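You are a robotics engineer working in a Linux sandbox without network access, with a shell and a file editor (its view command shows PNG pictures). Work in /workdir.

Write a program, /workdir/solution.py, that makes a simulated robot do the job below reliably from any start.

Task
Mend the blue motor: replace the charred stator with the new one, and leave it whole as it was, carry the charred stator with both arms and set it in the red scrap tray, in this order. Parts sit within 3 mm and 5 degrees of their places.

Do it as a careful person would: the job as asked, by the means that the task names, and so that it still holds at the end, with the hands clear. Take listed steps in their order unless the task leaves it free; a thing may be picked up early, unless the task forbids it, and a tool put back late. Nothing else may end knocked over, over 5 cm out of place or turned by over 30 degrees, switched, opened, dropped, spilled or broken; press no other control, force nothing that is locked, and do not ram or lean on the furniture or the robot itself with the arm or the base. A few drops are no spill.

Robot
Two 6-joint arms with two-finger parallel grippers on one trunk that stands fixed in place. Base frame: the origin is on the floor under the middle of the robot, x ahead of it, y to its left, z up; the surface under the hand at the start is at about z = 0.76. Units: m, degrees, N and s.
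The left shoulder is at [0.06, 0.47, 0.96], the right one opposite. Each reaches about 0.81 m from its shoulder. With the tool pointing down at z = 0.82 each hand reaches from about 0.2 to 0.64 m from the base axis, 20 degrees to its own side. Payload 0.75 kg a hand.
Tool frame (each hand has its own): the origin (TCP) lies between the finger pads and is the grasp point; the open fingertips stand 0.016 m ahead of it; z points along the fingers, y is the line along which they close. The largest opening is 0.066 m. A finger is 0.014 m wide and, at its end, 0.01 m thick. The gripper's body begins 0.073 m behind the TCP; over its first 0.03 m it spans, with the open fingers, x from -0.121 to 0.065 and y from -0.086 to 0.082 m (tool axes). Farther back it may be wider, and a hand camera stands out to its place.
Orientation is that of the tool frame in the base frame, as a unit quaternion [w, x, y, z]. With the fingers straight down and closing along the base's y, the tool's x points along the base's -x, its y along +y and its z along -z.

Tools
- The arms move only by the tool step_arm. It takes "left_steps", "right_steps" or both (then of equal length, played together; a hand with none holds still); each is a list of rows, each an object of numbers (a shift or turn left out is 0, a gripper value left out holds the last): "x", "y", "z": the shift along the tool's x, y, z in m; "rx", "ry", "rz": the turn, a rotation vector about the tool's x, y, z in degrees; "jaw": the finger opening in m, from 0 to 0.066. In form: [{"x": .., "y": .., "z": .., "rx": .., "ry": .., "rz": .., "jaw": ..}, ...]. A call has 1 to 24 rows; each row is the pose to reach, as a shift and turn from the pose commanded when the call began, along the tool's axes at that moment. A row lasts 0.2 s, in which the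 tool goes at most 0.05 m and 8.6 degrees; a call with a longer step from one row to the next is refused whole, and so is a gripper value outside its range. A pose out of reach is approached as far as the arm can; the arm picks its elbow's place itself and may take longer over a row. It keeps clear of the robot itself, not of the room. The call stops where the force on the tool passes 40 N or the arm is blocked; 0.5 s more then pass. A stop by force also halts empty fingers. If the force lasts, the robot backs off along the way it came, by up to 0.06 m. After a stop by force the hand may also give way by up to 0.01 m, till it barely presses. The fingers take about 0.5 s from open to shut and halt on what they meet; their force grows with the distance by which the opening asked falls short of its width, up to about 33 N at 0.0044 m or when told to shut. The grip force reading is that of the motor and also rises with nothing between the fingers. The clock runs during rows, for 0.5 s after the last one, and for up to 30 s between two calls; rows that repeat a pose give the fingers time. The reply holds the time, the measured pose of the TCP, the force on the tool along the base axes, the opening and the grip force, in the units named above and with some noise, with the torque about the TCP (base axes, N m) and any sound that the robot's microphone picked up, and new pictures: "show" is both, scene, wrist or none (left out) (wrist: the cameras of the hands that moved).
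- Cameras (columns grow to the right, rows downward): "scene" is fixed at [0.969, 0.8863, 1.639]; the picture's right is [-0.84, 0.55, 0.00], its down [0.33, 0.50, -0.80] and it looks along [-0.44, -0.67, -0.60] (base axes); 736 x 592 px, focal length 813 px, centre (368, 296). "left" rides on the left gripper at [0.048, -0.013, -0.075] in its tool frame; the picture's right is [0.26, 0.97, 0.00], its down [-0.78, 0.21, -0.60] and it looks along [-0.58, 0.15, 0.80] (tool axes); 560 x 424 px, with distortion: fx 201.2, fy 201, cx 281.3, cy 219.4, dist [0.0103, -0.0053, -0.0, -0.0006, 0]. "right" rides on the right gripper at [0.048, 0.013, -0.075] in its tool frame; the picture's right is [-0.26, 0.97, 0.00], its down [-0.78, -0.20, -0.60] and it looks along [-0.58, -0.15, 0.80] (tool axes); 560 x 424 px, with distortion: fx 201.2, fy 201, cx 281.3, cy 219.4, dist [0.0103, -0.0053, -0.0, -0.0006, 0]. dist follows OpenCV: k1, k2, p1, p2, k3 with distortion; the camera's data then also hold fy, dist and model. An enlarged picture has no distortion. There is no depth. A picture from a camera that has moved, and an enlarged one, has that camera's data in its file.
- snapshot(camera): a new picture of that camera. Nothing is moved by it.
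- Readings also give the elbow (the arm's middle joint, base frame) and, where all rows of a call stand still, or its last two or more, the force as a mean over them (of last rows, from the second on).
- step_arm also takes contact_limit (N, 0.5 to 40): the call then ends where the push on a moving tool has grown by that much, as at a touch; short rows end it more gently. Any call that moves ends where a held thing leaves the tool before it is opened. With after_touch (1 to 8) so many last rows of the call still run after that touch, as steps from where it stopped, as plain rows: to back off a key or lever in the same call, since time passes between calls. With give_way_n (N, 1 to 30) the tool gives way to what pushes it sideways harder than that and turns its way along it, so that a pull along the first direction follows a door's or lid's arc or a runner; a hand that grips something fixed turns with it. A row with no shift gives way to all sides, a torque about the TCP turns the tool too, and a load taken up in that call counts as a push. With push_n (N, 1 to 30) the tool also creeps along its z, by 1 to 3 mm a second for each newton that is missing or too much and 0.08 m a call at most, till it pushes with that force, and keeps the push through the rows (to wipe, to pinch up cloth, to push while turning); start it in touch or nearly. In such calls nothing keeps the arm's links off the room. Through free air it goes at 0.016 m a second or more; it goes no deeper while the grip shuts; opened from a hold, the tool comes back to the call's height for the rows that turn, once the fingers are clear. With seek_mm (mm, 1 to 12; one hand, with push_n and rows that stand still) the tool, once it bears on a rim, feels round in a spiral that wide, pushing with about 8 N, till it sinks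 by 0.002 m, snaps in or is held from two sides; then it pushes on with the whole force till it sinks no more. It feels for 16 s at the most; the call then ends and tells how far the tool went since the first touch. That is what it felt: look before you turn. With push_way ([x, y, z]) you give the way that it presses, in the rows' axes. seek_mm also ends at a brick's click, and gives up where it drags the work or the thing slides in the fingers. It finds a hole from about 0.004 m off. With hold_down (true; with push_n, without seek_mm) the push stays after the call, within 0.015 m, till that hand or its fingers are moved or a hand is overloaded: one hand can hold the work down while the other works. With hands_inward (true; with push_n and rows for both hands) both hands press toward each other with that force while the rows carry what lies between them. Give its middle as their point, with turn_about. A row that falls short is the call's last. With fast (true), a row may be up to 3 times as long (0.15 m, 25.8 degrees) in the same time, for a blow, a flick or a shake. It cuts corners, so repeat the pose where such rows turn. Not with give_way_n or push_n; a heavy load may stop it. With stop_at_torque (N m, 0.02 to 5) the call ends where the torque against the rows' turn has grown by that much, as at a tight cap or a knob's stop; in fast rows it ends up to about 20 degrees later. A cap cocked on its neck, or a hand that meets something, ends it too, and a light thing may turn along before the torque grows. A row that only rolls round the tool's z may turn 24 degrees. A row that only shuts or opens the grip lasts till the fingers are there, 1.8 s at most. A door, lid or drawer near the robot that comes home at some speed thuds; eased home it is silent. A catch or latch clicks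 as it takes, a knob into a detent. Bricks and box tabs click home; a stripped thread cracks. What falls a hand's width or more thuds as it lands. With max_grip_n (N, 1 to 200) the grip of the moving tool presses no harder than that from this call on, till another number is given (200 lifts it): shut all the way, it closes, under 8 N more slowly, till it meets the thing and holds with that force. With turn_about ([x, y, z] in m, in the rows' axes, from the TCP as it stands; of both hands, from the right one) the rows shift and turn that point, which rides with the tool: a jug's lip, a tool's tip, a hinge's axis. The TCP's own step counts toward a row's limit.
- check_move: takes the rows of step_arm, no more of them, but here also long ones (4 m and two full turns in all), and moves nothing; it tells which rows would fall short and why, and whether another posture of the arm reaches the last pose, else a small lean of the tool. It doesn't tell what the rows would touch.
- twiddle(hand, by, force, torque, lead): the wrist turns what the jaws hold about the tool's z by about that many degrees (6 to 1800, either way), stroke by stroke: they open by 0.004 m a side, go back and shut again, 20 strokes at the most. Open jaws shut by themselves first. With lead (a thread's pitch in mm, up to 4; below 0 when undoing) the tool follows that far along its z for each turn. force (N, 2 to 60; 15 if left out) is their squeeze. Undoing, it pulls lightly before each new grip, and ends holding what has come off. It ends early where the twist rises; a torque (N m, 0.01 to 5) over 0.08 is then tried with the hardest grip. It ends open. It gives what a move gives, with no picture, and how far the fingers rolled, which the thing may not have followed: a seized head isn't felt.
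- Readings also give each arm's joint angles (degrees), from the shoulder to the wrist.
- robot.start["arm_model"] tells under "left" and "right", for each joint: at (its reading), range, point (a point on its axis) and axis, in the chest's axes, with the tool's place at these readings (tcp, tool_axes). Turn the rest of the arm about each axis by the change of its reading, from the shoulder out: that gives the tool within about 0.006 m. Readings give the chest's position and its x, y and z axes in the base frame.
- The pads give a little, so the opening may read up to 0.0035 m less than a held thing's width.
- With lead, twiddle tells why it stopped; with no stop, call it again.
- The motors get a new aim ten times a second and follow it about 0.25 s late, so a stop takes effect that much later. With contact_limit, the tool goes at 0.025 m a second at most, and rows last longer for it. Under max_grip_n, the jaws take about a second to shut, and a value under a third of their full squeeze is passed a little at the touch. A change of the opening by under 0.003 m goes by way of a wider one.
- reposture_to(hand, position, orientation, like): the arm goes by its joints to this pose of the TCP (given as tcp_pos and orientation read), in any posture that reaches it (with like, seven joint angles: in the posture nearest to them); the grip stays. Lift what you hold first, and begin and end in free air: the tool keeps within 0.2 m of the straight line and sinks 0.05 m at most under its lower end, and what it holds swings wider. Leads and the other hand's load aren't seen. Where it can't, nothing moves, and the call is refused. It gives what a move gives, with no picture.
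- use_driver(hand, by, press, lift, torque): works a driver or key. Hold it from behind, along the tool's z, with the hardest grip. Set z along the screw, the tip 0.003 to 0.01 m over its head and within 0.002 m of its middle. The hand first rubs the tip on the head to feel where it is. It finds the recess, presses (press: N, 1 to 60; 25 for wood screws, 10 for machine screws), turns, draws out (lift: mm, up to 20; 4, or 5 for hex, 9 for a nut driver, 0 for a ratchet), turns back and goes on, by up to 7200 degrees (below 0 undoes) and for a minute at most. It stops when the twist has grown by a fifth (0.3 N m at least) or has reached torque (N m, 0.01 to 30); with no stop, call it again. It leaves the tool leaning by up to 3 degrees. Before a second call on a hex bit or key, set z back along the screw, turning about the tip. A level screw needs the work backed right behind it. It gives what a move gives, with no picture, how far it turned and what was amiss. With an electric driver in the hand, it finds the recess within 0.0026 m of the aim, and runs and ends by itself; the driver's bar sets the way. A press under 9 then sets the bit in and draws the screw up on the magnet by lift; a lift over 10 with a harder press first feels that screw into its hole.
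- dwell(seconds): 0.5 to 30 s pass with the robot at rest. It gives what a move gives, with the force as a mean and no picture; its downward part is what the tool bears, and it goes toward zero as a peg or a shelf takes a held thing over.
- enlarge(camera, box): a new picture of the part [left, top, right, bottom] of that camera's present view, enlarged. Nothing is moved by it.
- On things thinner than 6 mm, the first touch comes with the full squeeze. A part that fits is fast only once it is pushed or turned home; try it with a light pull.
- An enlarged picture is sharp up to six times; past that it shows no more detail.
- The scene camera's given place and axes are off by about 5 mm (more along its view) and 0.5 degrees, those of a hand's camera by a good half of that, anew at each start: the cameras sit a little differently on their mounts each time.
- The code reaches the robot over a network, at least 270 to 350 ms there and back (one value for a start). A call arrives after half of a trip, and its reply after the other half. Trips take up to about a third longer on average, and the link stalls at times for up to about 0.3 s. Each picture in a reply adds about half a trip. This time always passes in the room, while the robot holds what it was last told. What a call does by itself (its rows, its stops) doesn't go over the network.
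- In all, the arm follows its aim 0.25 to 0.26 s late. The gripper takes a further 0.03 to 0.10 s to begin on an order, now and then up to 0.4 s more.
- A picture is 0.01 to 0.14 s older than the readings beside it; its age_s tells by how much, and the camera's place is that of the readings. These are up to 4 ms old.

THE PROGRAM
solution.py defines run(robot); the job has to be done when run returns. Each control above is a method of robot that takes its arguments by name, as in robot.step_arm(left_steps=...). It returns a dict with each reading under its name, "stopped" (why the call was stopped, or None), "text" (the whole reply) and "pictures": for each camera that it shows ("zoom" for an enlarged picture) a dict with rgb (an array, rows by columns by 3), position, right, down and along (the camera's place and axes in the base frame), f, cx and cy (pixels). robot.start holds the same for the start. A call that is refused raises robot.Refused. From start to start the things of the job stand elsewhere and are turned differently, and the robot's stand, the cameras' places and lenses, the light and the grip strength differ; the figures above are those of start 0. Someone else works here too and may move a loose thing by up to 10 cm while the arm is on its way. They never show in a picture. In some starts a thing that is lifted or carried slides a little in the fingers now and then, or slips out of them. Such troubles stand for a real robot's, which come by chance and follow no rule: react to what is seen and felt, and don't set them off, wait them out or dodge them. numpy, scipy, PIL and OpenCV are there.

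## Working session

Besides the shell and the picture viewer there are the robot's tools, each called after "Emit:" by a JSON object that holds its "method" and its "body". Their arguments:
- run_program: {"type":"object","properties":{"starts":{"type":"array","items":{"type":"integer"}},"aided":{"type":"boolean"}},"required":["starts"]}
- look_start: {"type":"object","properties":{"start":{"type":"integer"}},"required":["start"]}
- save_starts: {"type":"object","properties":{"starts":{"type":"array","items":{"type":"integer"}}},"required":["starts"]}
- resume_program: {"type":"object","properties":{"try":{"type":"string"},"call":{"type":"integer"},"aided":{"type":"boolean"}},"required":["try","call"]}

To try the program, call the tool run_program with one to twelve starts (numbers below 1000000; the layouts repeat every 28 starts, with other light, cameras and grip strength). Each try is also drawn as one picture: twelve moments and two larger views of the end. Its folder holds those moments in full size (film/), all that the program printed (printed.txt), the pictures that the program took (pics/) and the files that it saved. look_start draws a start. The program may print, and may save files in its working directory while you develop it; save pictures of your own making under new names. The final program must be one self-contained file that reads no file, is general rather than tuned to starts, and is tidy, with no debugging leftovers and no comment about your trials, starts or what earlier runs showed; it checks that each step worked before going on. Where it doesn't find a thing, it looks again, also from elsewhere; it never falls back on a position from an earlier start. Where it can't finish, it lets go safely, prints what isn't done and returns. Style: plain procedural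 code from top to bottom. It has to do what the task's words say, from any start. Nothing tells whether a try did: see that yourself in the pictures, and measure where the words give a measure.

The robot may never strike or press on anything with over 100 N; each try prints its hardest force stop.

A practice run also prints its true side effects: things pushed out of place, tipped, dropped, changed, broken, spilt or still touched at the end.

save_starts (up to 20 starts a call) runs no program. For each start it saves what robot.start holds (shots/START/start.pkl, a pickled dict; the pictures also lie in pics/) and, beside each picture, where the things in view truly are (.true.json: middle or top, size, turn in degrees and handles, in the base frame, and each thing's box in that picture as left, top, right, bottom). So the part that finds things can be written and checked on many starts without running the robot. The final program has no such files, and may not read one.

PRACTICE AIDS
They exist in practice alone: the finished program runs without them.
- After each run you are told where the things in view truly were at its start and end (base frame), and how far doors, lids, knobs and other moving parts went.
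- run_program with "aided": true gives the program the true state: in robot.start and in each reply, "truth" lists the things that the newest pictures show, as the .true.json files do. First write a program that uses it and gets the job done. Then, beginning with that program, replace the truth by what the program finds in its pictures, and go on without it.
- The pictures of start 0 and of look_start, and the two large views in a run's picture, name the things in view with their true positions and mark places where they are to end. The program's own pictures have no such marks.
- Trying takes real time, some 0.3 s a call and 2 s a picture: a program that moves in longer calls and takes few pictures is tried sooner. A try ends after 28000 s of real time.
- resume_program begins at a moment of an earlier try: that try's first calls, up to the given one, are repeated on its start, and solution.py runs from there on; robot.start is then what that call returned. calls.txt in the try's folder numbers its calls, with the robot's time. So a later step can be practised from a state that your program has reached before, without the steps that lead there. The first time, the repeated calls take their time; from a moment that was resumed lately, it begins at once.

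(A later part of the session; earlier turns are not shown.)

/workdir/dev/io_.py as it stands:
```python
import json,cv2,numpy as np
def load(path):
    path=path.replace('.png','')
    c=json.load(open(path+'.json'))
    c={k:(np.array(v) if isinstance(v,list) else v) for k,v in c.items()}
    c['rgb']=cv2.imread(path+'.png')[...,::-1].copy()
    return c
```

View /workdir/dev/m1.png

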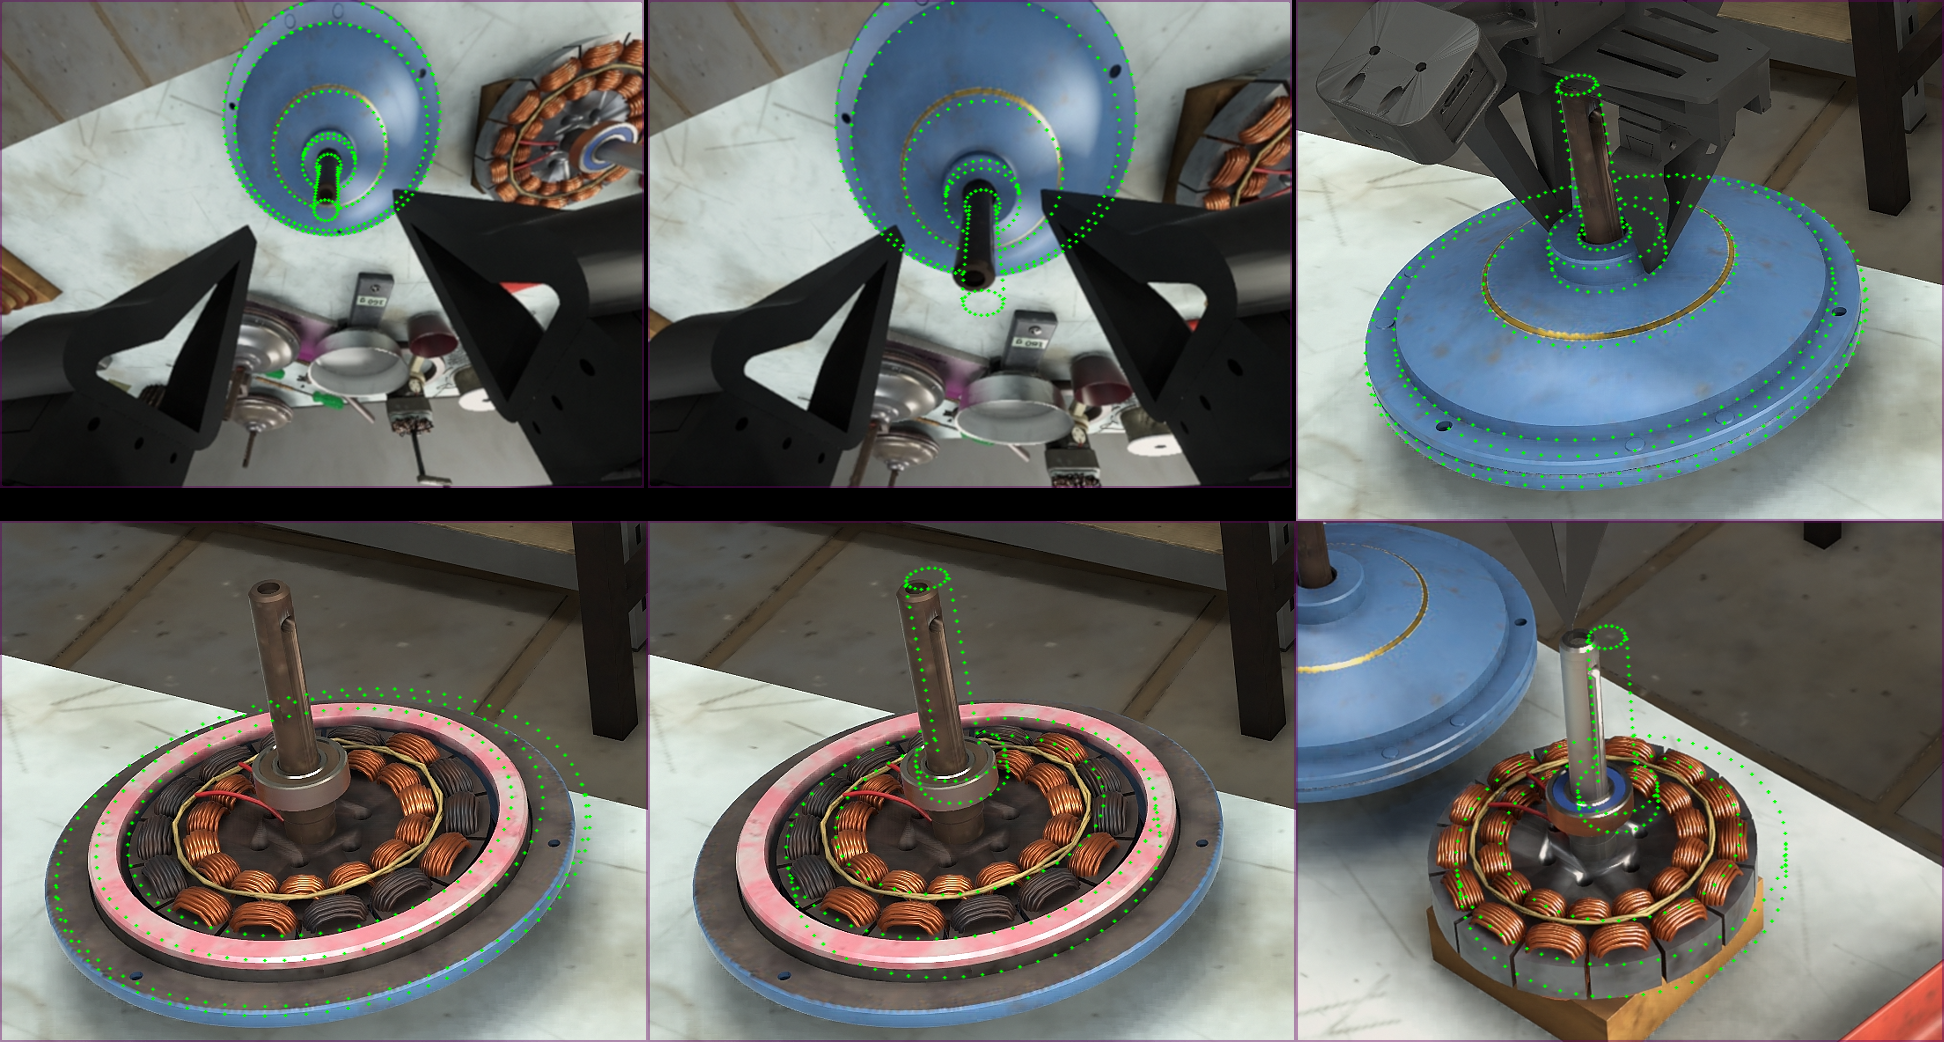

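```bash
cd /workdir; ls; ls dev runs; cat dev/xlib.py; cat dev/p0_head.py; cat dev/p1_vision.py; cat dev/vt.py; cat dev/t1.py
```

```text
dev
pics
runs
shots
solution.py
start0
dev:
edge.py
f1.py
f2.py
g1.py
io_.py
m1.png
m2.png
mont.py
p0_head.py
p1_vision.py
t1.py
tab.py
vt.py
x1.py
x2.py
x3.py
x4.py
x5.py
x6.py
x7.py
x8.py
x9.py
xlib.py

runs:
003_start9
004_start9
005_start10
006_start7
007_start10
008_start10
009_start10
010_start10
011_start11
011_start16
011_start22
011_start27
011_start7
011_start8
012_start7
import numpy as np, pickle
from scipy.spatial.transform import Rotation as Rot
S={}
LOG=[]
def pose(h):
    r=S['r']; q=r[h+'_orientation']
    return np.array(r[h+'_tcp_pos']),Rot.from_quat([q[1],q[2],q[3],q[0]]).as_matrix()
def note(r,tag=''):
    if 'left_tcp_pos' in r or 'right_tcp_pos' in r: S['r']={**S.get('r',{}),**r}
    if r.get('truth'):
        for t in r['truth']: S.setdefault('T',{})[t['name']]=t
    LOG.append((tag,r))
    return r
def rep(h,tag=''):
    r=S['r'];p,R=pose(h)
    print(f"{tag} t={r['time']} p={p} z={R[:,2].round(3)} y={R[:,1].round(3)} F={r[h+'_wrist_force']} T={r[h+'_wrist_torque']} o={r[h+'_opening']} g={r[h+'_gripper_force']} st={r['stopped']}")
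def tr(*names):
    for n in names:
        t=S['T'].get(n)
        if t: print('    ',n,t.get('centre'),'yaw',t.get('yaw'),'tilt',t.get('tilt'),t.get('foot_top_z'),t.get('handles'))
def down(yaw=0,pitch=0):
    R=np.array([[-1,0,0],[0,1,0],[0,0,-1.]])
    return Rot.from_euler('z',yaw,degrees=True).as_matrix()@Rot.from_euler('y',-pitch,degrees=True).as_matrix()@R
def rows_to(h,p,R,step=0.03,ang=7,n=None):
    p0,R0=pose(h)
    if R is None:R=R0
    d=R0.T@(np.array(p)-p0); w=Rot.from_matrix(R0.T@R).as_rotvec(degrees=True)
    if n is None:n=int(max(1,np.ceil(np.linalg.norm(d)/step),np.ceil(np.linalg.norm(w)/ang)))
    return [dict(zip(('x','y','z','rx','ry','rz'),map(float,np.r_[d,w]*k/n))) for k in range(1,n+1)]
def go(h,p,R=None,step=0.03,jaw=None,fix=0,**kw):
    while True:
        rows=rows_to(h,p,R,step)
        if jaw is not None: rows[0]['jaw']=jaw
        r=note(S['robot'].step_arm(**{h+'_steps':rows[:24]},**kw))
        if len(rows)<=24 or r['stopped']: break
    if fix and not r['stopped']: return go(h,p,R,step,None,fix-1,**kw)
    return r
def rel(h,d,step=0.01,**kw):
    p0,R0=pose(h)
    return go(h,p0+np.array(d),None,step,**kw)
def jaw(h,w,**kw):
    return note(S['robot'].step_arm(**{h+'_steps':[{'jaw':w}]*3},**kw))
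def snap(c,tag=''):
    r=note(S['robot'].snapshot(camera=c),tag); S[c]=r['pictures'][c]; return S[c]
def proj(cam,p):
    d=np.array(p)-cam['position']
    return cam['cx']+cam['f']*d@cam['right']/(d@cam['along']),cam['cy']+cam['f']*d@cam['down']/(d@cam['along'])
def zoom(p,half=0.13,tag=''):
    cam=S['scene'];u,v=proj(cam,p);k=cam['f']*half/((np.array(p)-cam['position'])@cam['along'])
    return note(S['robot'].enlarge(camera='scene',box=[int(max(0,u-k)),int(max(0,v-k*.8)),int(min(736,u+k)),int(min(592,v+k*.8))]),tag)
def begin(robot):
    S['robot']=robot;note(robot.start)
    if 'scene' in robot.start.get('pictures',{}): S['scene']=robot.start['pictures']['scene']
    else: snap('scene')
TOP,BOT,CH,NEW,REST,TRAY='blue fan top cover','blue fan bottom cover','charred stator','new stator','stator rest','red scrap tray'
"""Mend the blue fan motor and take the charred stator to the scrap tray with both arms."""
import cv2
import numpy as np
from scipy.spatial.transform import Rotation

UP = np.array([0.0, 0.0, 1.0])
BENCH = 0.76


# ---------------------------------------------------------------- geometry
# A pose is a pair (point, rotation matrix). A part's origin is the middle of its foot.

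def unit(v):
    return v / (np.linalg.norm(v, axis=-1, keepdims=True) + 1e-12)


def spin(vector):
    return Rotation.from_rotvec(vector).as_matrix()


def about_z(degrees):
    return spin(UP * np.radians(degrees))


def swing(a, b):
    """The smallest rotation that takes the direction a to the direction b."""
    axis = np.cross(a, b)
    return spin(unit(axis) * np.arctan2(np.linalg.norm(axis), a @ b))


def compose(a, b):
    return a[0] + a[1] @ b[0], a[1] @ b[1]


def inverse(a):
    return -a[1].T @ a[0], a[1].T


def angle_between(a, b):
    return np.degrees(np.arccos(np.clip(unit(a) @ unit(b), -1, 1)))


def wrap(degrees, period=360):
    return (degrees + period / 2) % period - period / 2


def heading(v):
    return np.degrees(np.arctan2(v[1], v[0]))


def flat(v):
    return np.array([v[0], v[1], 0.0])


def project(cam, points):
    d = points - cam["position"]
    depth = np.maximum(d @ cam["along"], 1e-3)
    x, y = d @ cam["right"] / depth, d @ cam["down"] / depth
    if "dist" in cam:
        k1, k2, p1, p2, _ = cam["dist"]
        r2 = np.minimum(x * x + y * y, 4.0)
        gain = 1 + k1 * r2 + k2 * r2 * r2
        x, y = (x * gain + 2 * p1 * x * y + p2 * (r2 + 2 * x * x),
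                y * gain + p1 * (r2 + 2 * y * y) + 2 * p2 * x * y)
    return np.stack([cam["cx"] + cam["f"] * x, cam["cy"] + cam.get("fy", cam["f"]) * y], -1)


def sample(image, uv):
    """Bilinear values of an image at pixel places of any shape; zero outside it."""
    points = uv.reshape(-1, 2).astype(np.float32)
    count = len(points)
    padded = np.zeros((-(-max(count, 1) // 1024) * 1024, 2), np.float32)
    padded[:count] = points
    values = cv2.remap(image, padded.reshape(-1, 1024, 2), None, cv2.INTER_LINEAR)
    return values.reshape((-1,) + image.shape[2:])[:count].reshape(uv.shape[:-1] + image.shape[2:])


# ---------------------------------------------------------------- the parts' shapes
# circles: (radius, height, weight); walls: (radius, bottom, top, weight);
# solid: cones (bottom, top, lower radius, upper radius) that hide what lies behind;
# paint: rings (radius, height, colour, weight) that show that colour (or, weighted below zero, don't).

COVER = dict(
    circles=[(0.0975, 0.005, 1), (0.098, 0.0005, 0.5), (0.0855, 0.0125, 0.7), (0.086, 0.005, 0.5),
             (0.049, 0.027, 1), (0.0215, 0.0435, 2), (0.022, 0.0325, 1), (0.010, 0.044, 3)],
    walls=[(0.022, 0.033, 0.043, 1)],
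    solid=[(0, 0.005, 0.098, 0.098), (0.005, 0.0125, 0.086, 0.086), (0.0125, 0.027, 0.086, 0.049),
           (0.027, 0.0325, 0.049, 0.022), (0.0325, 0.044, 0.022, 0.022)],
    paint=[(0.092, 0.005, "blue", 1), (0.075, 0.017, "blue", 1), (0.058, 0.024, "blue", 1),
           (0.036, 0.030, "blue", 1), (0.112, 0.005, "blue", -1)])
SHAFT_IN_COVER = dict(circles=[(0.007, 0.1135, 3)], walls=[(0.0075, 0.046, 0.112, 1.5)],
                      solid=[(0.044, 0.114, 0.0075, 0.0075)], paint=[])
MOTOR = {key: COVER[key] + SHAFT_IN_COVER[key] for key in COVER}
HOUSING = dict(
    circles=[(0.097, 0.036, 1), (0.098, 0.0325, 0.5), (0.0815, 0.0435, 1), (0.070, 0.045, 1)],
    walls=[],
    solid=[(0, 0.022, 0.03, 0.086), (0.022, 0.032, 0.086, 0.086), (0.032, 0.036, 0.098, 0.098),
           (0.036, 0.045, 0.082, 0.082)],
    paint=[(0.075, 0.045, "pink", 3), (0.090, 0.036, "pink", -1), (0.062, 0.045, "pink", -1)])
STATOR = dict(
    circles=[(0.0675, 0.037, 1), (0.0675, 0.019, 0.7), (0.049, 0.042, 0.5), (0.016, 0.068, 2),
             (0.016, 0.058, 1), (0.007, 0.1445, 3)],
    walls=[(0.0075, 0.072, 0.143, 2), (0.016, 0.059, 0.067, 1), (0.0675, 0.02, 0.036, 1)],
    solid=[(0, 0.019, 0.016, 0.016), (0.019, 0.037, 0.0675, 0.0675), (0.037, 0.042, 0.064, 0.061),
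           (0.058, 0.068, 0.016, 0.016), (0.042, 0.145, 0.0075, 0.0075)],
    paint=[(0.057, 0.042, "copper", 1), (0.041, 0.041, "copper", 2), (0.026, 0.038, "copper", -1),
           (0.08, 0.037, "copper", -1)])


def circle(radius, height, count):
    a = np.linspace(0, 2 * np.pi, count, endpoint=False)
    return (np.stack([radius * np.cos(a), radius * np.sin(a), np.full(count, height)], 1),
            np.stack([-np.sin(a), np.cos(a), np.zeros(count)], 1))


def hidden_by(shape, pose, points, eye):
    """Which of the points a part hides from the eye."""
    points, eye = (points - pose[0]) @ pose[1], (eye - pose[0]) @ pose[1]
    way = eye - points
    length = np.linalg.norm(way, axis=1, keepdims=True)
    steps = np.minimum(np.arange(0.002, 0.24, 0.002)[None], length)
    ray = points[:, None] + steps[..., None] * (way / length)[:, None]
    r, z = np.hypot(ray[..., 0], ray[..., 1]), ray[..., 2]
    inside = np.zeros(r.shape, bool)
    for z0, z1, r0, r1 in shape["solid"]:
        inside |= (z > z0) & (z < z1 - 0.0007) & (r < r0 + (r1 - r0) * (z - z0) / (z1 - z0) - 0.0007)
    for half_x, half_y, z0, z1 in shape.get("blocks", []):
        inside |= ((abs(ray[..., 0]) < half_x - 0.001) & (abs(ray[..., 1]) < half_y - 0.001)
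                   & (z > z0) & (z < z1 - 0.001))
    return inside.any(1)


def visible(view, shape, pose, local, others):
    world = pose[0] + local @ pose[1].T
    eye = view["position"]
    seen = (sample(view["clear"], project(view, world)) > 0.99) & ((world - eye) @ view["along"] > 0.015)
    for other_shape, other_pose in [(shape, pose)] + list(others):
        seen &= ~hidden_by(other_shape, other_pose, world, eye)
    return seen


def outline(view, shape, pose, others=()):
    """Points, tangents and weights of the part's edges that this view shows."""
    eye = (view["position"] - pose[0]) @ pose[1]
    pieces = []
    for radius, height, weight in shape["circles"]:
        pieces.append(circle(radius, height, int(14 + radius * 750)) + (weight,))
    lines = list(shape.get("lines", []))
    for radius, z0, z1, weight in shape["walls"]:
        distance = np.hypot(eye[0], eye[1])
        if distance > radius * 1.5:
            for side in (-1, 1):
                a = np.arctan2(eye[1], eye[0]) + side * np.arccos(radius / distance)
                x, y = radius * np.cos(a), radius * np.sin(a)
                lines.append(((x, y, z0), (x, y, z1), weight))
    for a, b, weight in lines:
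        a, b = np.array(a), np.array(b)
        count = int(3 + np.linalg.norm(b - a) / 0.005)
        pieces.append((np.linspace(a, b, count), np.tile(unit(b - a), (count, 1)), weight))
    points, tangents = (np.concatenate([piece[k] for piece in pieces]) for k in (0, 1))
    weights = np.concatenate([np.full(len(piece[0]), float(piece[2])) for piece in pieces])
    seen = visible(view, shape, pose, points, others)
    return points[seen], tangents[seen], weights[seen]


def paint_points(view, shape, pose, others=()):
    """Points of the part that this view shows, with each one's colour index and weight."""
    rings = [(circle(radius, height, 36)[0], colour, weight) for radius, height, colour, weight in shape["paint"]]
    rings += shape.get("patches", [])
    points = np.concatenate([ring[0] for ring in rings])
    colours = np.concatenate([np.full(len(ring[0]), list(COLOURS).index(ring[1])) for ring in rings])
    weights = np.concatenate([np.full(len(ring[0]), float(ring[2])) for ring in rings])
    seen = visible(view, shape, pose, points + UP * 0.002, others)
    return points[seen], colours[seen], weights[seen]


# ---------------------------------------------------------------- pictures
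# Colours: (hue in degrees, hue spread, least and greatest saturation).

COLOURS = dict(blue=(213, 16, 0.25, 1.0), pink=(352, 20, 0.14, 0.58), copper=(20, 12, 0.42, 1.0),
               red=(4, 11, 0.50, 1.0), wood=(33, 9, 0.42, 1.0))


def prepare(picture):
    """A picture with the maps that the fitting needs."""
    view = dict(picture)
    rgb = picture["rgb"].astype(np.float32) / 255
    view["tone"] = cv2.GaussianBlur(np.sqrt(rgb + 0.01), (0, 0), 0.7)
    dx, dy = cv2.Sobel(view["tone"], -1, 1, 0) / 8, cv2.Sobel(view["tone"], -1, 0, 1) / 8
    xx, yy, xy = (dx * dx).sum(2), (dy * dy).sum(2), (dx * dy).sum(2)
    strength = cv2.GaussianBlur(xx + yy, (0, 0), 1.5) + 0.012 ** 2
    view["edges"] = {0: np.dstack([xx - yy, 2 * xy]) / strength[..., None]}
    smooth = cv2.GaussianBlur(rgb, (0, 0), 1.0)
    hue, saturation, value = cv2.split(cv2.cvtColor(smooth, cv2.COLOR_RGB2HSV))
    maps = []
    for middle, spread, low, high in COLOURS.values():
        maps.append(np.clip(2 - abs(wrap(hue - middle)) / spread * 1.3, 0, 1)
                    * np.clip((saturation - low) / 0.1 + 0.5, 0, 1)
                    * np.clip((high - saturation) / 0.1 + 0.5 + (high == 1), 0, 1)
                    * np.clip(value / 0.1 - 0.5, 0, 1))
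    view["colours"] = np.stack(maps).astype(np.float32)
    view["clear"] = np.zeros(rgb.shape[:2], np.float32)
    view["clear"][2:-2, 2:-2] = 1
    return view


def edge_map(view, blur):
    if blur not in view["edges"]:
        view["edges"][blur] = cv2.GaussianBlur(view["edges"][0], (0, 0), blur) * np.sqrt(blur)
    return view["edges"][blur]


def nudge(pose, steps, pivot):
    """Poses shifted by steps[..., :3] and turned by steps[..., 3:] about a point of the part's axis."""
    turn = spin(steps[..., 3:]) @ pose[1]
    return pose[0] + pose[1][:, 2] * pivot + steps[..., :3] - turn[..., 2] * pivot, turn


def placed(poses, local):
    return poses[0][..., None, :] + local @ np.swapaxes(poses[1], -1, -2)


def edge_score(view, poses, edges, blur):
    points, tangents, weights = edges
    uv = project(view, placed(poses, points))
    t = unit(project(view, placed(poses, points + tangents * 1e-4)) - uv)
    e = sample(edge_map(view, blur), uv)
    along = e[..., 0] * (t[..., 1] ** 2 - t[..., 0] ** 2) - e[..., 1] * 2 * t[..., 0] * t[..., 1]
    return along @ weights / max(weights.sum(), 30)


def paint_score(view, poses, paint):
    points, colours, weights = paint
    uv = project(view, placed(poses, points))
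    total = np.zeros(uv.shape[:-2])
    for colour in np.unique(colours):
        pick = colours == colour
        total += sample(view["colours"][colour], uv[..., pick, :]) @ weights[pick]
    return total / max(weights[weights > 0].sum(), 20)


def search(view, shape, pose, spread, others=(), rounds=9):
    """The pose near a guess that suits the picture best; spread: its doubt in m and rad, by axis."""
    random = np.random.default_rng(0)
    spread = np.array(spread, float)
    pixels_per_m = view["f"] / np.linalg.norm(pose[0] + UP * 0.04 - view["position"])
    middle, cover = np.zeros(6), np.diag(spread ** 2)
    for k in range(rounds):
        here = nudge(pose, middle, 0.04)
        if k % 3 == 0:
            edges, paint = outline(view, shape, here, others), paint_points(view, shape, here, others)
        steps = middle + random.standard_normal((600 if k < 2 else 250, 6)) @ np.linalg.cholesky(
            cover + np.eye(6) * 1e-12).T
        steps[0] = middle
        doubt = np.sqrt(np.trace(cover[:3, :3]) / 3) * pixels_per_m
        blur = int(np.clip(2 ** np.round(np.log2(doubt * 0.35 + 0.01)), 1, 8))
        poses = nudge(pose, steps, 0.04)
        score = (edge_score(view, poses, edges, blur) + paint_score(view, poses, paint)
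                 - 0.008 * ((steps / (spread + 1e-9)) ** 2).sum(1))
        best = steps[np.argsort(-score)[:24]]
        middle = best[:12].mean(0)
        cover = 0.75 * (best - middle).T @ (best - middle) / len(best) + 0.2 * cover
    return nudge(pose, middle, 0.04)


def edge_offsets(view, uv, normals, reach):
    """How far along its normal each point's edge lies, in pixels, and how clear it is."""
    t = np.arange(-reach - 1.0, reach + 1.01, 0.5)
    line = uv[:, None] + t[None, :, None] * normals[:, None]
    side = normals[:, None, ::-1] * [1, -1]
    tone = sum(sample(view["tone"], line + k * side) for k in (-1.5, 0, 1.5)) / 3
    slope = np.linalg.norm(tone[:, 2:] - tone[:, :-2], axis=-1)
    before, at, after = slope[:, :-2], slope[:, 1:-1], slope[:, 2:]
    t = t[2:-2]
    merit = np.where((at >= before) & (at > after), np.sqrt(at) * np.exp(-(t / reach) ** 2), 0)
    rows, k = np.arange(len(uv)), merit.argmax(1)
    before, at, after = before[rows, k], at[rows, k], after[rows, k]
    offset = t[k] + 0.25 * np.clip((after - before) / (2 * at - before - after + 1e-9), -1, 1)
    return offset, np.where(merit[rows, k] > 0, np.clip(at / 0.02 - 0.3, 0, 1), 0)


def snap_to_edges(view, shape, pose, spread, others=()):
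    """Least-squares fit of a part's edges; gives the pose and the share of them that was found."""
    start, total, share = pose, np.zeros(6), 0.0
    prior = np.diag(1 / (np.array(spread) ** 2 + 1e-12))
    scale = np.clip(view["f"] / np.linalg.norm(pose[0] + UP * 0.04 - view["position"]) / 1800, 1, 2)
    probes = np.eye(6) * 1e-5
    for k, reach in enumerate((4, 3, 3, 2, 2, 2)):
        if k % 3 == 0:
            points, tangents, weights = outline(view, shape, pose, others)
        if len(points) < 12:
            return pose, 0.0
        uv = project(view, placed(pose, points))
        normals = unit(project(view, placed(pose, points + tangents * 1e-4)) - uv)[:, ::-1] * [1, -1]
        offset, clear = edge_offsets(view, uv, normals, np.round(reach * scale))
        slopes = ((project(view, placed(nudge(start, total + probes, 0.04), points)) - uv) * normals).sum(-1).T / 1e-5
        step = np.zeros(6)
        for _ in range(4):
            miss = (offset - slopes @ step) / scale
            w = weights * clear / (1 + (miss / (0.3 * reach)) ** 2) / (3 * scale) ** 2
            step = np.linalg.solve(slopes.T * w @ slopes + prior, slopes.T * w @ offset - prior @ total)
        total += step
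        pose = nudge(start, total, 0.04)
        share = (weights * clear) @ (abs(miss) < 1.0) / max(weights.sum(), 40)
    return pose, share


def fit(view, shape, guess, spread, others=()):
    """A part's pose in a picture, with the share of its edges and of its paint that bear it out."""
    pose, share = snap_to_edges(view, shape, search(view, shape, guess, spread, others), spread, others)
    return pose, share, float(paint_score(view, pose, paint_points(view, shape, pose, others)))
import sys,time;sys.path.insert(0,'/workdir/dev')
from io_ import *
from mont import mont
import glob
for f in sorted(glob.glob('/workdir/dev/p[0-9]_*.py')): exec(compile(open(f).read(),f,'exec'))
np.set_printoptions(precision=4,suppress=True,linewidth=200)
def draw(view,items,scale=1.5,crop=None):
    im=cv2.resize(view['rgb'][...,::-1],None,fx=scale,fy=scale,interpolation=cv2.INTER_CUBIC)
    if 'clear' in view: 
        m=cv2.resize(view['clear'],(im.shape[1],im.shape[0]))<0.5;im[m]=(im[m]*0.6+np.array([40,0,40])).astype('uint8')
    for k,(shape,pose) in enumerate(items):
        pts=outline(view,shape,pose,[i for i in items if i[1] is not pose])[0]
        for u in (project(view,placed(pose,pts))+0.5)*scale-0.5: cv2.circle(im,tuple(int(round(x*8)) for x in u),9,[(0,255,0),(0,255,255),(255,0,255),(255,255,0)][k%4],-1,cv2.LINE_AA,3)
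    return im
from vt import *
I=np.eye(3);R='../runs/'
cases=[('004_start9/pics/003_right',MOTOR,[.534,-.256,.796]),('004_start9/pics/008_right',MOTOR,[.534,-.256,.796]),
('007_start10/pics/012_zoom',MOTOR,[.551,-.234,.796]),('009_start10/pics/027_zoom',HOUSING,[.547,-.24,.76]),('009_start10/pics/027_zoom',STATOR,[.547,-.24,.765]),('012_start7/pics/035_zoom',STATOR,[.522,.026,.781])]
print(sorted(glob.glob(R+'009_start10/pics/*right.png')),sorted(glob.glob(R+'012_start7/pics/*right.png')))
ims=[]
for p,sh,o in cases:
    t=time.time();v=prepare(load(R+p));hand='right' in p
    pose,a,b=fit(v,sh,(np.array(o),I),[.01,.01,.01,.06,.06,0] if hand else [.01,.01,.005,.01,.01,0])
    print(p,pose[0]-o,pose[1][:,2],a,b,time.time()-t);ims.append(draw(v,[(sh,pose)],1.15 if hand else .88))
mont(ims,'m1.png',3)
```

View /workdir/start0/pics/000_scene.png

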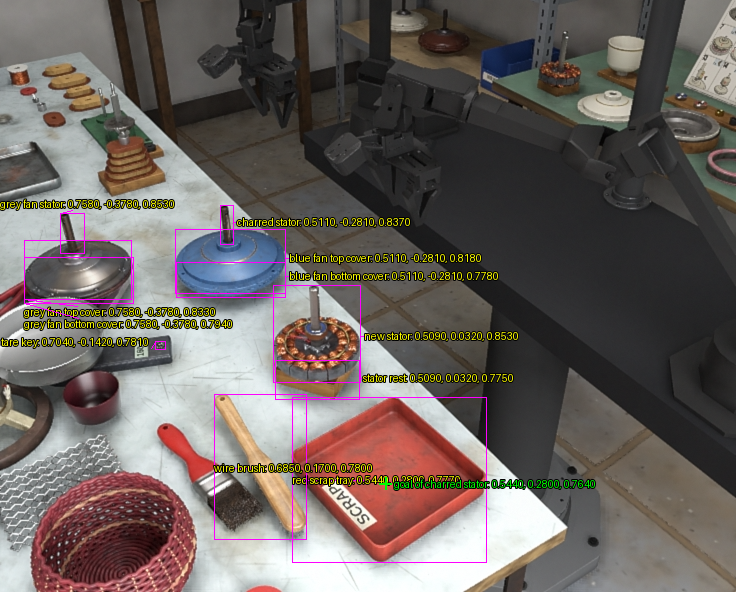

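```bash
cd /workdir/dev; python3 t1.py; cat io_.py mont.py; ls ../runs/012_start7; cat ../runs/012_start7/printed.txt | tail -30
```

```text
['../runs/009_start10/pics/023_right.png', '../runs/009_start10/pics/032_right.png', '../runs/009_start10/pics/037_right.png', '../runs/009_start10/pics/041_right.png', '../runs/009_start10/pics/043_right.png', '../runs/009_start10/pics/055_right.png', '../runs/009_start10/pics/061_right.png', '../runs/009_start10/pics/069_right.png', '../runs/009_start10/pics/071_right.png', '../runs/009_start10/pics/074_right.png'] ['../runs/012_start7/pics/000_right.png', '../runs/012_start7/pics/004_right.png', '../runs/012_start7/pics/008_right.png', '../runs/012_start7/pics/019_right.png', '../runs/012_start7/pics/023_right.png', '../runs/012_start7/pics/025_right.png', '../runs/012_start7/pics/034_right.png', '../runs/012_start7/pics/050_right.png', '../runs/012_start7/pics/059_right.png']
004_start9/pics/003_right [0.0046 0.0049 0.0015] [ 0.0605 -0.0575  0.9965] 0.5425900344625791 0.9042580681283483 0.4036288261413574
004_start9/pics/008_right [0.006  0.0028 0.0001] [ 0.0626 -0.0375  0.9973] 0.3000431808495614 0.8480388816758877 0.36659860610961914
007_start10/pics/012_zoom [0.0109 0.0026 0.0015] [0.0101 0.004  0.9999] 0.4014680493324475 0.8849152083866871 0.3834414482116699
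009_start10/pics/027_zoom [0.0051 0.0031 0.0034] [ 0.0084 -0.0039  1.    ] 0.3100506122708321 0.5475459751690289 0.29021334648132324
009_start10/pics/027_zoom [0.0043 0.0029 0.0027] [0.0102 0.0002 0.9999] 0.4031751045687182 0.5619620493608383 0.29738473892211914
012_start7/pics/035_zoom [0.0054 0.0048 0.0028] [0.0034 0.0004 1.    ] 0.43071803632757166 0.3493516706660682 0.26386141777038574
import json,cv2,numpy as np
def load(path):
    path=path.replace('.png','')
    c=json.load(open(path+'.json'))
    c={k:(np.array(v) if isinstance(v,list) else v) for k,v in c.items()}
    c['rgb']=cv2.imread(path+'.png')[...,::-1].copy()
    return c
import sys,cv2,numpy as np
def mont(files,out,cols,scale=1.0):
    ims=[]
    for f in files:
        im=cv2.imread(f) if isinstance(f,str) else f
        im=cv2.resize(im,None,fx=scale,fy=scale,interpolation=cv2.INTER_AREA if scale<1 else cv2.INTER_CUBIC)
        if isinstance(f,str): cv2.putText(im,f[-32:],(3,14),0,0.45,(0,255,255),1)
        ims.append(im)
    h=max(i.shape[0] for i in ims);w=max(i.shape[1] for i in ims)
    rows=(len(ims)+cols-1)//cols
    M=np.zeros((rows*h,cols*w,3),np.uint8)
    for k,i in enumerate(ims):
        M[k//cols*h:k//cols*h+i.shape[0],k%cols*w:k%cols*w+i.shape[1]]=i
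    cv2.imwrite(out,M)
if __name__=='__main__':
    mont(sys.argv[4:],sys.argv[1],int(sys.argv[2]),float(sys.argv[3]))
calls.txt
film
film.png
pics
printed.txt
solution.py
pre t=22.3 p=[0.4982 0.0033 0.9614] z=[ 0.439  0.473 -0.764] y=[-0.735  0.678 -0.002] F=[-7.2, -7.8, -1.4] T=[-0.12, 0.06, 0.02] o=0.0665 g=0.0 st=None
at t=26.4 p=[0.5284 0.0341 0.9004] z=[ 0.443  0.471 -0.763] y=[-0.728  0.686  0.001] F=[0.5, 1.1, 1.2] T=[0.08, 0.03, 0.0] o=0.0665 g=0.0 st=None
grip t=29.4 p=[0.526  0.0359 0.8996] z=[ 0.442  0.471 -0.763] y=[-0.731  0.682 -0.003] F=[1.0, 2.5, 2.8] T=[-0.25, 0.19, -0.04] o=0.0147 g=19.6 st=None
up t=32.5 p=[0.5232 0.0329 0.9   ] z=[ 0.424  0.454 -0.784] y=[-0.734  0.679 -0.004] F=[-1.4, -3.0, -6.5] T=[0.24, -0.24, -0.02] o=0.0148 g=20.2 st=None
up t=34.6 p=[0.5201 0.0281 0.9013] z=[ 0.405  0.43  -0.807] y=[-0.733  0.68  -0.005] F=[-4.0, -2.8, -13.8] T=[0.19, -0.18, 0.01] o=0.0147 g=20.4 st=None
up t=36.6 p=[0.5231 0.0324 0.9388] z=[ 0.425  0.454 -0.784] y=[-0.733  0.68  -0.003] F=[0.3, 0.1, -3.8] T=[0.07, 0.0, -0.02] o=0.0002 g=15.8 st=None
up t=37.8 p=[0.5243 0.0315 0.9408] z=[ 0.427  0.452 -0.783] y=[-0.732  0.681 -0.006] F=[0.3, 0.5, 0.3] T=[0.07, 0.04, 0.02] o=0.0002 g=15.9 st=stopped in row 1 (right hand): the held thing left the tool; the commanded pose is now the measured one
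up t=39.9 p=[0.5229 0.0302 0.9504] z=[ 0.417  0.445 -0.792] y=[-0.733  0.68  -0.004] F=[-4.7, -5.6, -3.4] T=[0.12, -0.2, 0.01] o=0.0002 g=15.5 st=None
     new stator [0.522, 0.026, 0.853] yaw -87.0 tilt 0 [0.781, 0.926] [[0.522, 0.026, 0.889]]
     stator rest [0.521, 0.025, 0.775] yaw -88.0 tilt 0 [0.76, 0.79] None
look t=45.6 p=[0.4734 0.2222 0.8619] z=[ 0.307 -0.849 -0.431] y=[ 0.94   0.341 -0.003] F=[-4.0, 0.9, 2.9] T=[0.18, 0.0, 0.06] o=0.066 g=0.0 st=None
mid t=57.5 p=[ 0.5297 -0.2206  0.9903] z=[ 0.419  0.458 -0.784] y=[-0.732  0.681  0.006] F=[9.2, 4.8, -0.3] T=[0.01, -0.21, -0.05] o=0.0002 g=15.7 st=None
over t=63.0 p=[ 0.5287 -0.4186  0.9908] z=[ 0.631  0.123 -0.766] y=[-0.178  0.984  0.012] F=[9.4, 0.0, 0.2] T=[0.05, 0.15, 0.02] o=0.0002 g=15.7 st=None
low t=67.7 p=[ 0.5318 -0.4201  0.9105] z=[ 0.647  0.126 -0.752] y=[-0.177  0.984  0.012] F=[1.0, -0.3, 3.7] T=[-0.04, 0.15, 0.07] o=0.0002 g=15.4 st=None
     new stator [0.522, 0.026, 0.853] yaw -87.0 tilt 0 [0.781, 0.926] [[0.522, 0.026, 0.889]]
dn t=70.1 p=[ 0.5319 -0.4204  0.9033] z=[ 0.647  0.123 -0.753] y=[-0.174  0.985  0.011] F=[1.8, -0.6, 4.2] T=[0.01, 0.15, 0.1] o=0.0002 g=15.4 st=None
dn t=71.3 p=[ 0.5324 -0.4204  0.8964] z=[ 0.649  0.123 -0.751] y=[-0.174  0.985  0.011] F=[1.6, -0.3, 2.3] T=[-0.02, 0.13, 0.09] o=0.0002 g=15.9 st=None
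dn t=72.6 p=[ 0.5323 -0.4201  0.8889] z=[ 0.647  0.126 -0.752] y=[-0.177  0.984  0.012] F=[0.8, -0.2, 2.6] T=[-0.01, 0.12, 0.06] o=0.0002 g=15.1 st=None
dn t=73.9 p=[ 0.5333 -0.4206  0.8821] z=[ 0.648  0.126 -0.751] y=[-0.177  0.984  0.012] F=[2.1, -1.0, 2.2] T=[0.04, 0.14, 0.13] o=0.0002 g=15.8 st=None
dn t=75.2 p=[ 0.533  -0.4206  0.8757] z=[ 0.649  0.125 -0.751] y=[-0.175  0.984  0.013] F=[0.3, -0.8, 2.5] T=[0.05, 0.11, 0.15] o=0.0002 g=15.1 st=None
     new stator [0.522, 0.026, 0.853] yaw -87.0 tilt 0 [0.781, 0.926] [[0.522, 0.026, 0.889]]
     new stator [0.522, 0.026, 0.853] yaw -87.0 tilt 0 [0.781, 0.926] [[0.522, 0.026, 0.889]]
```

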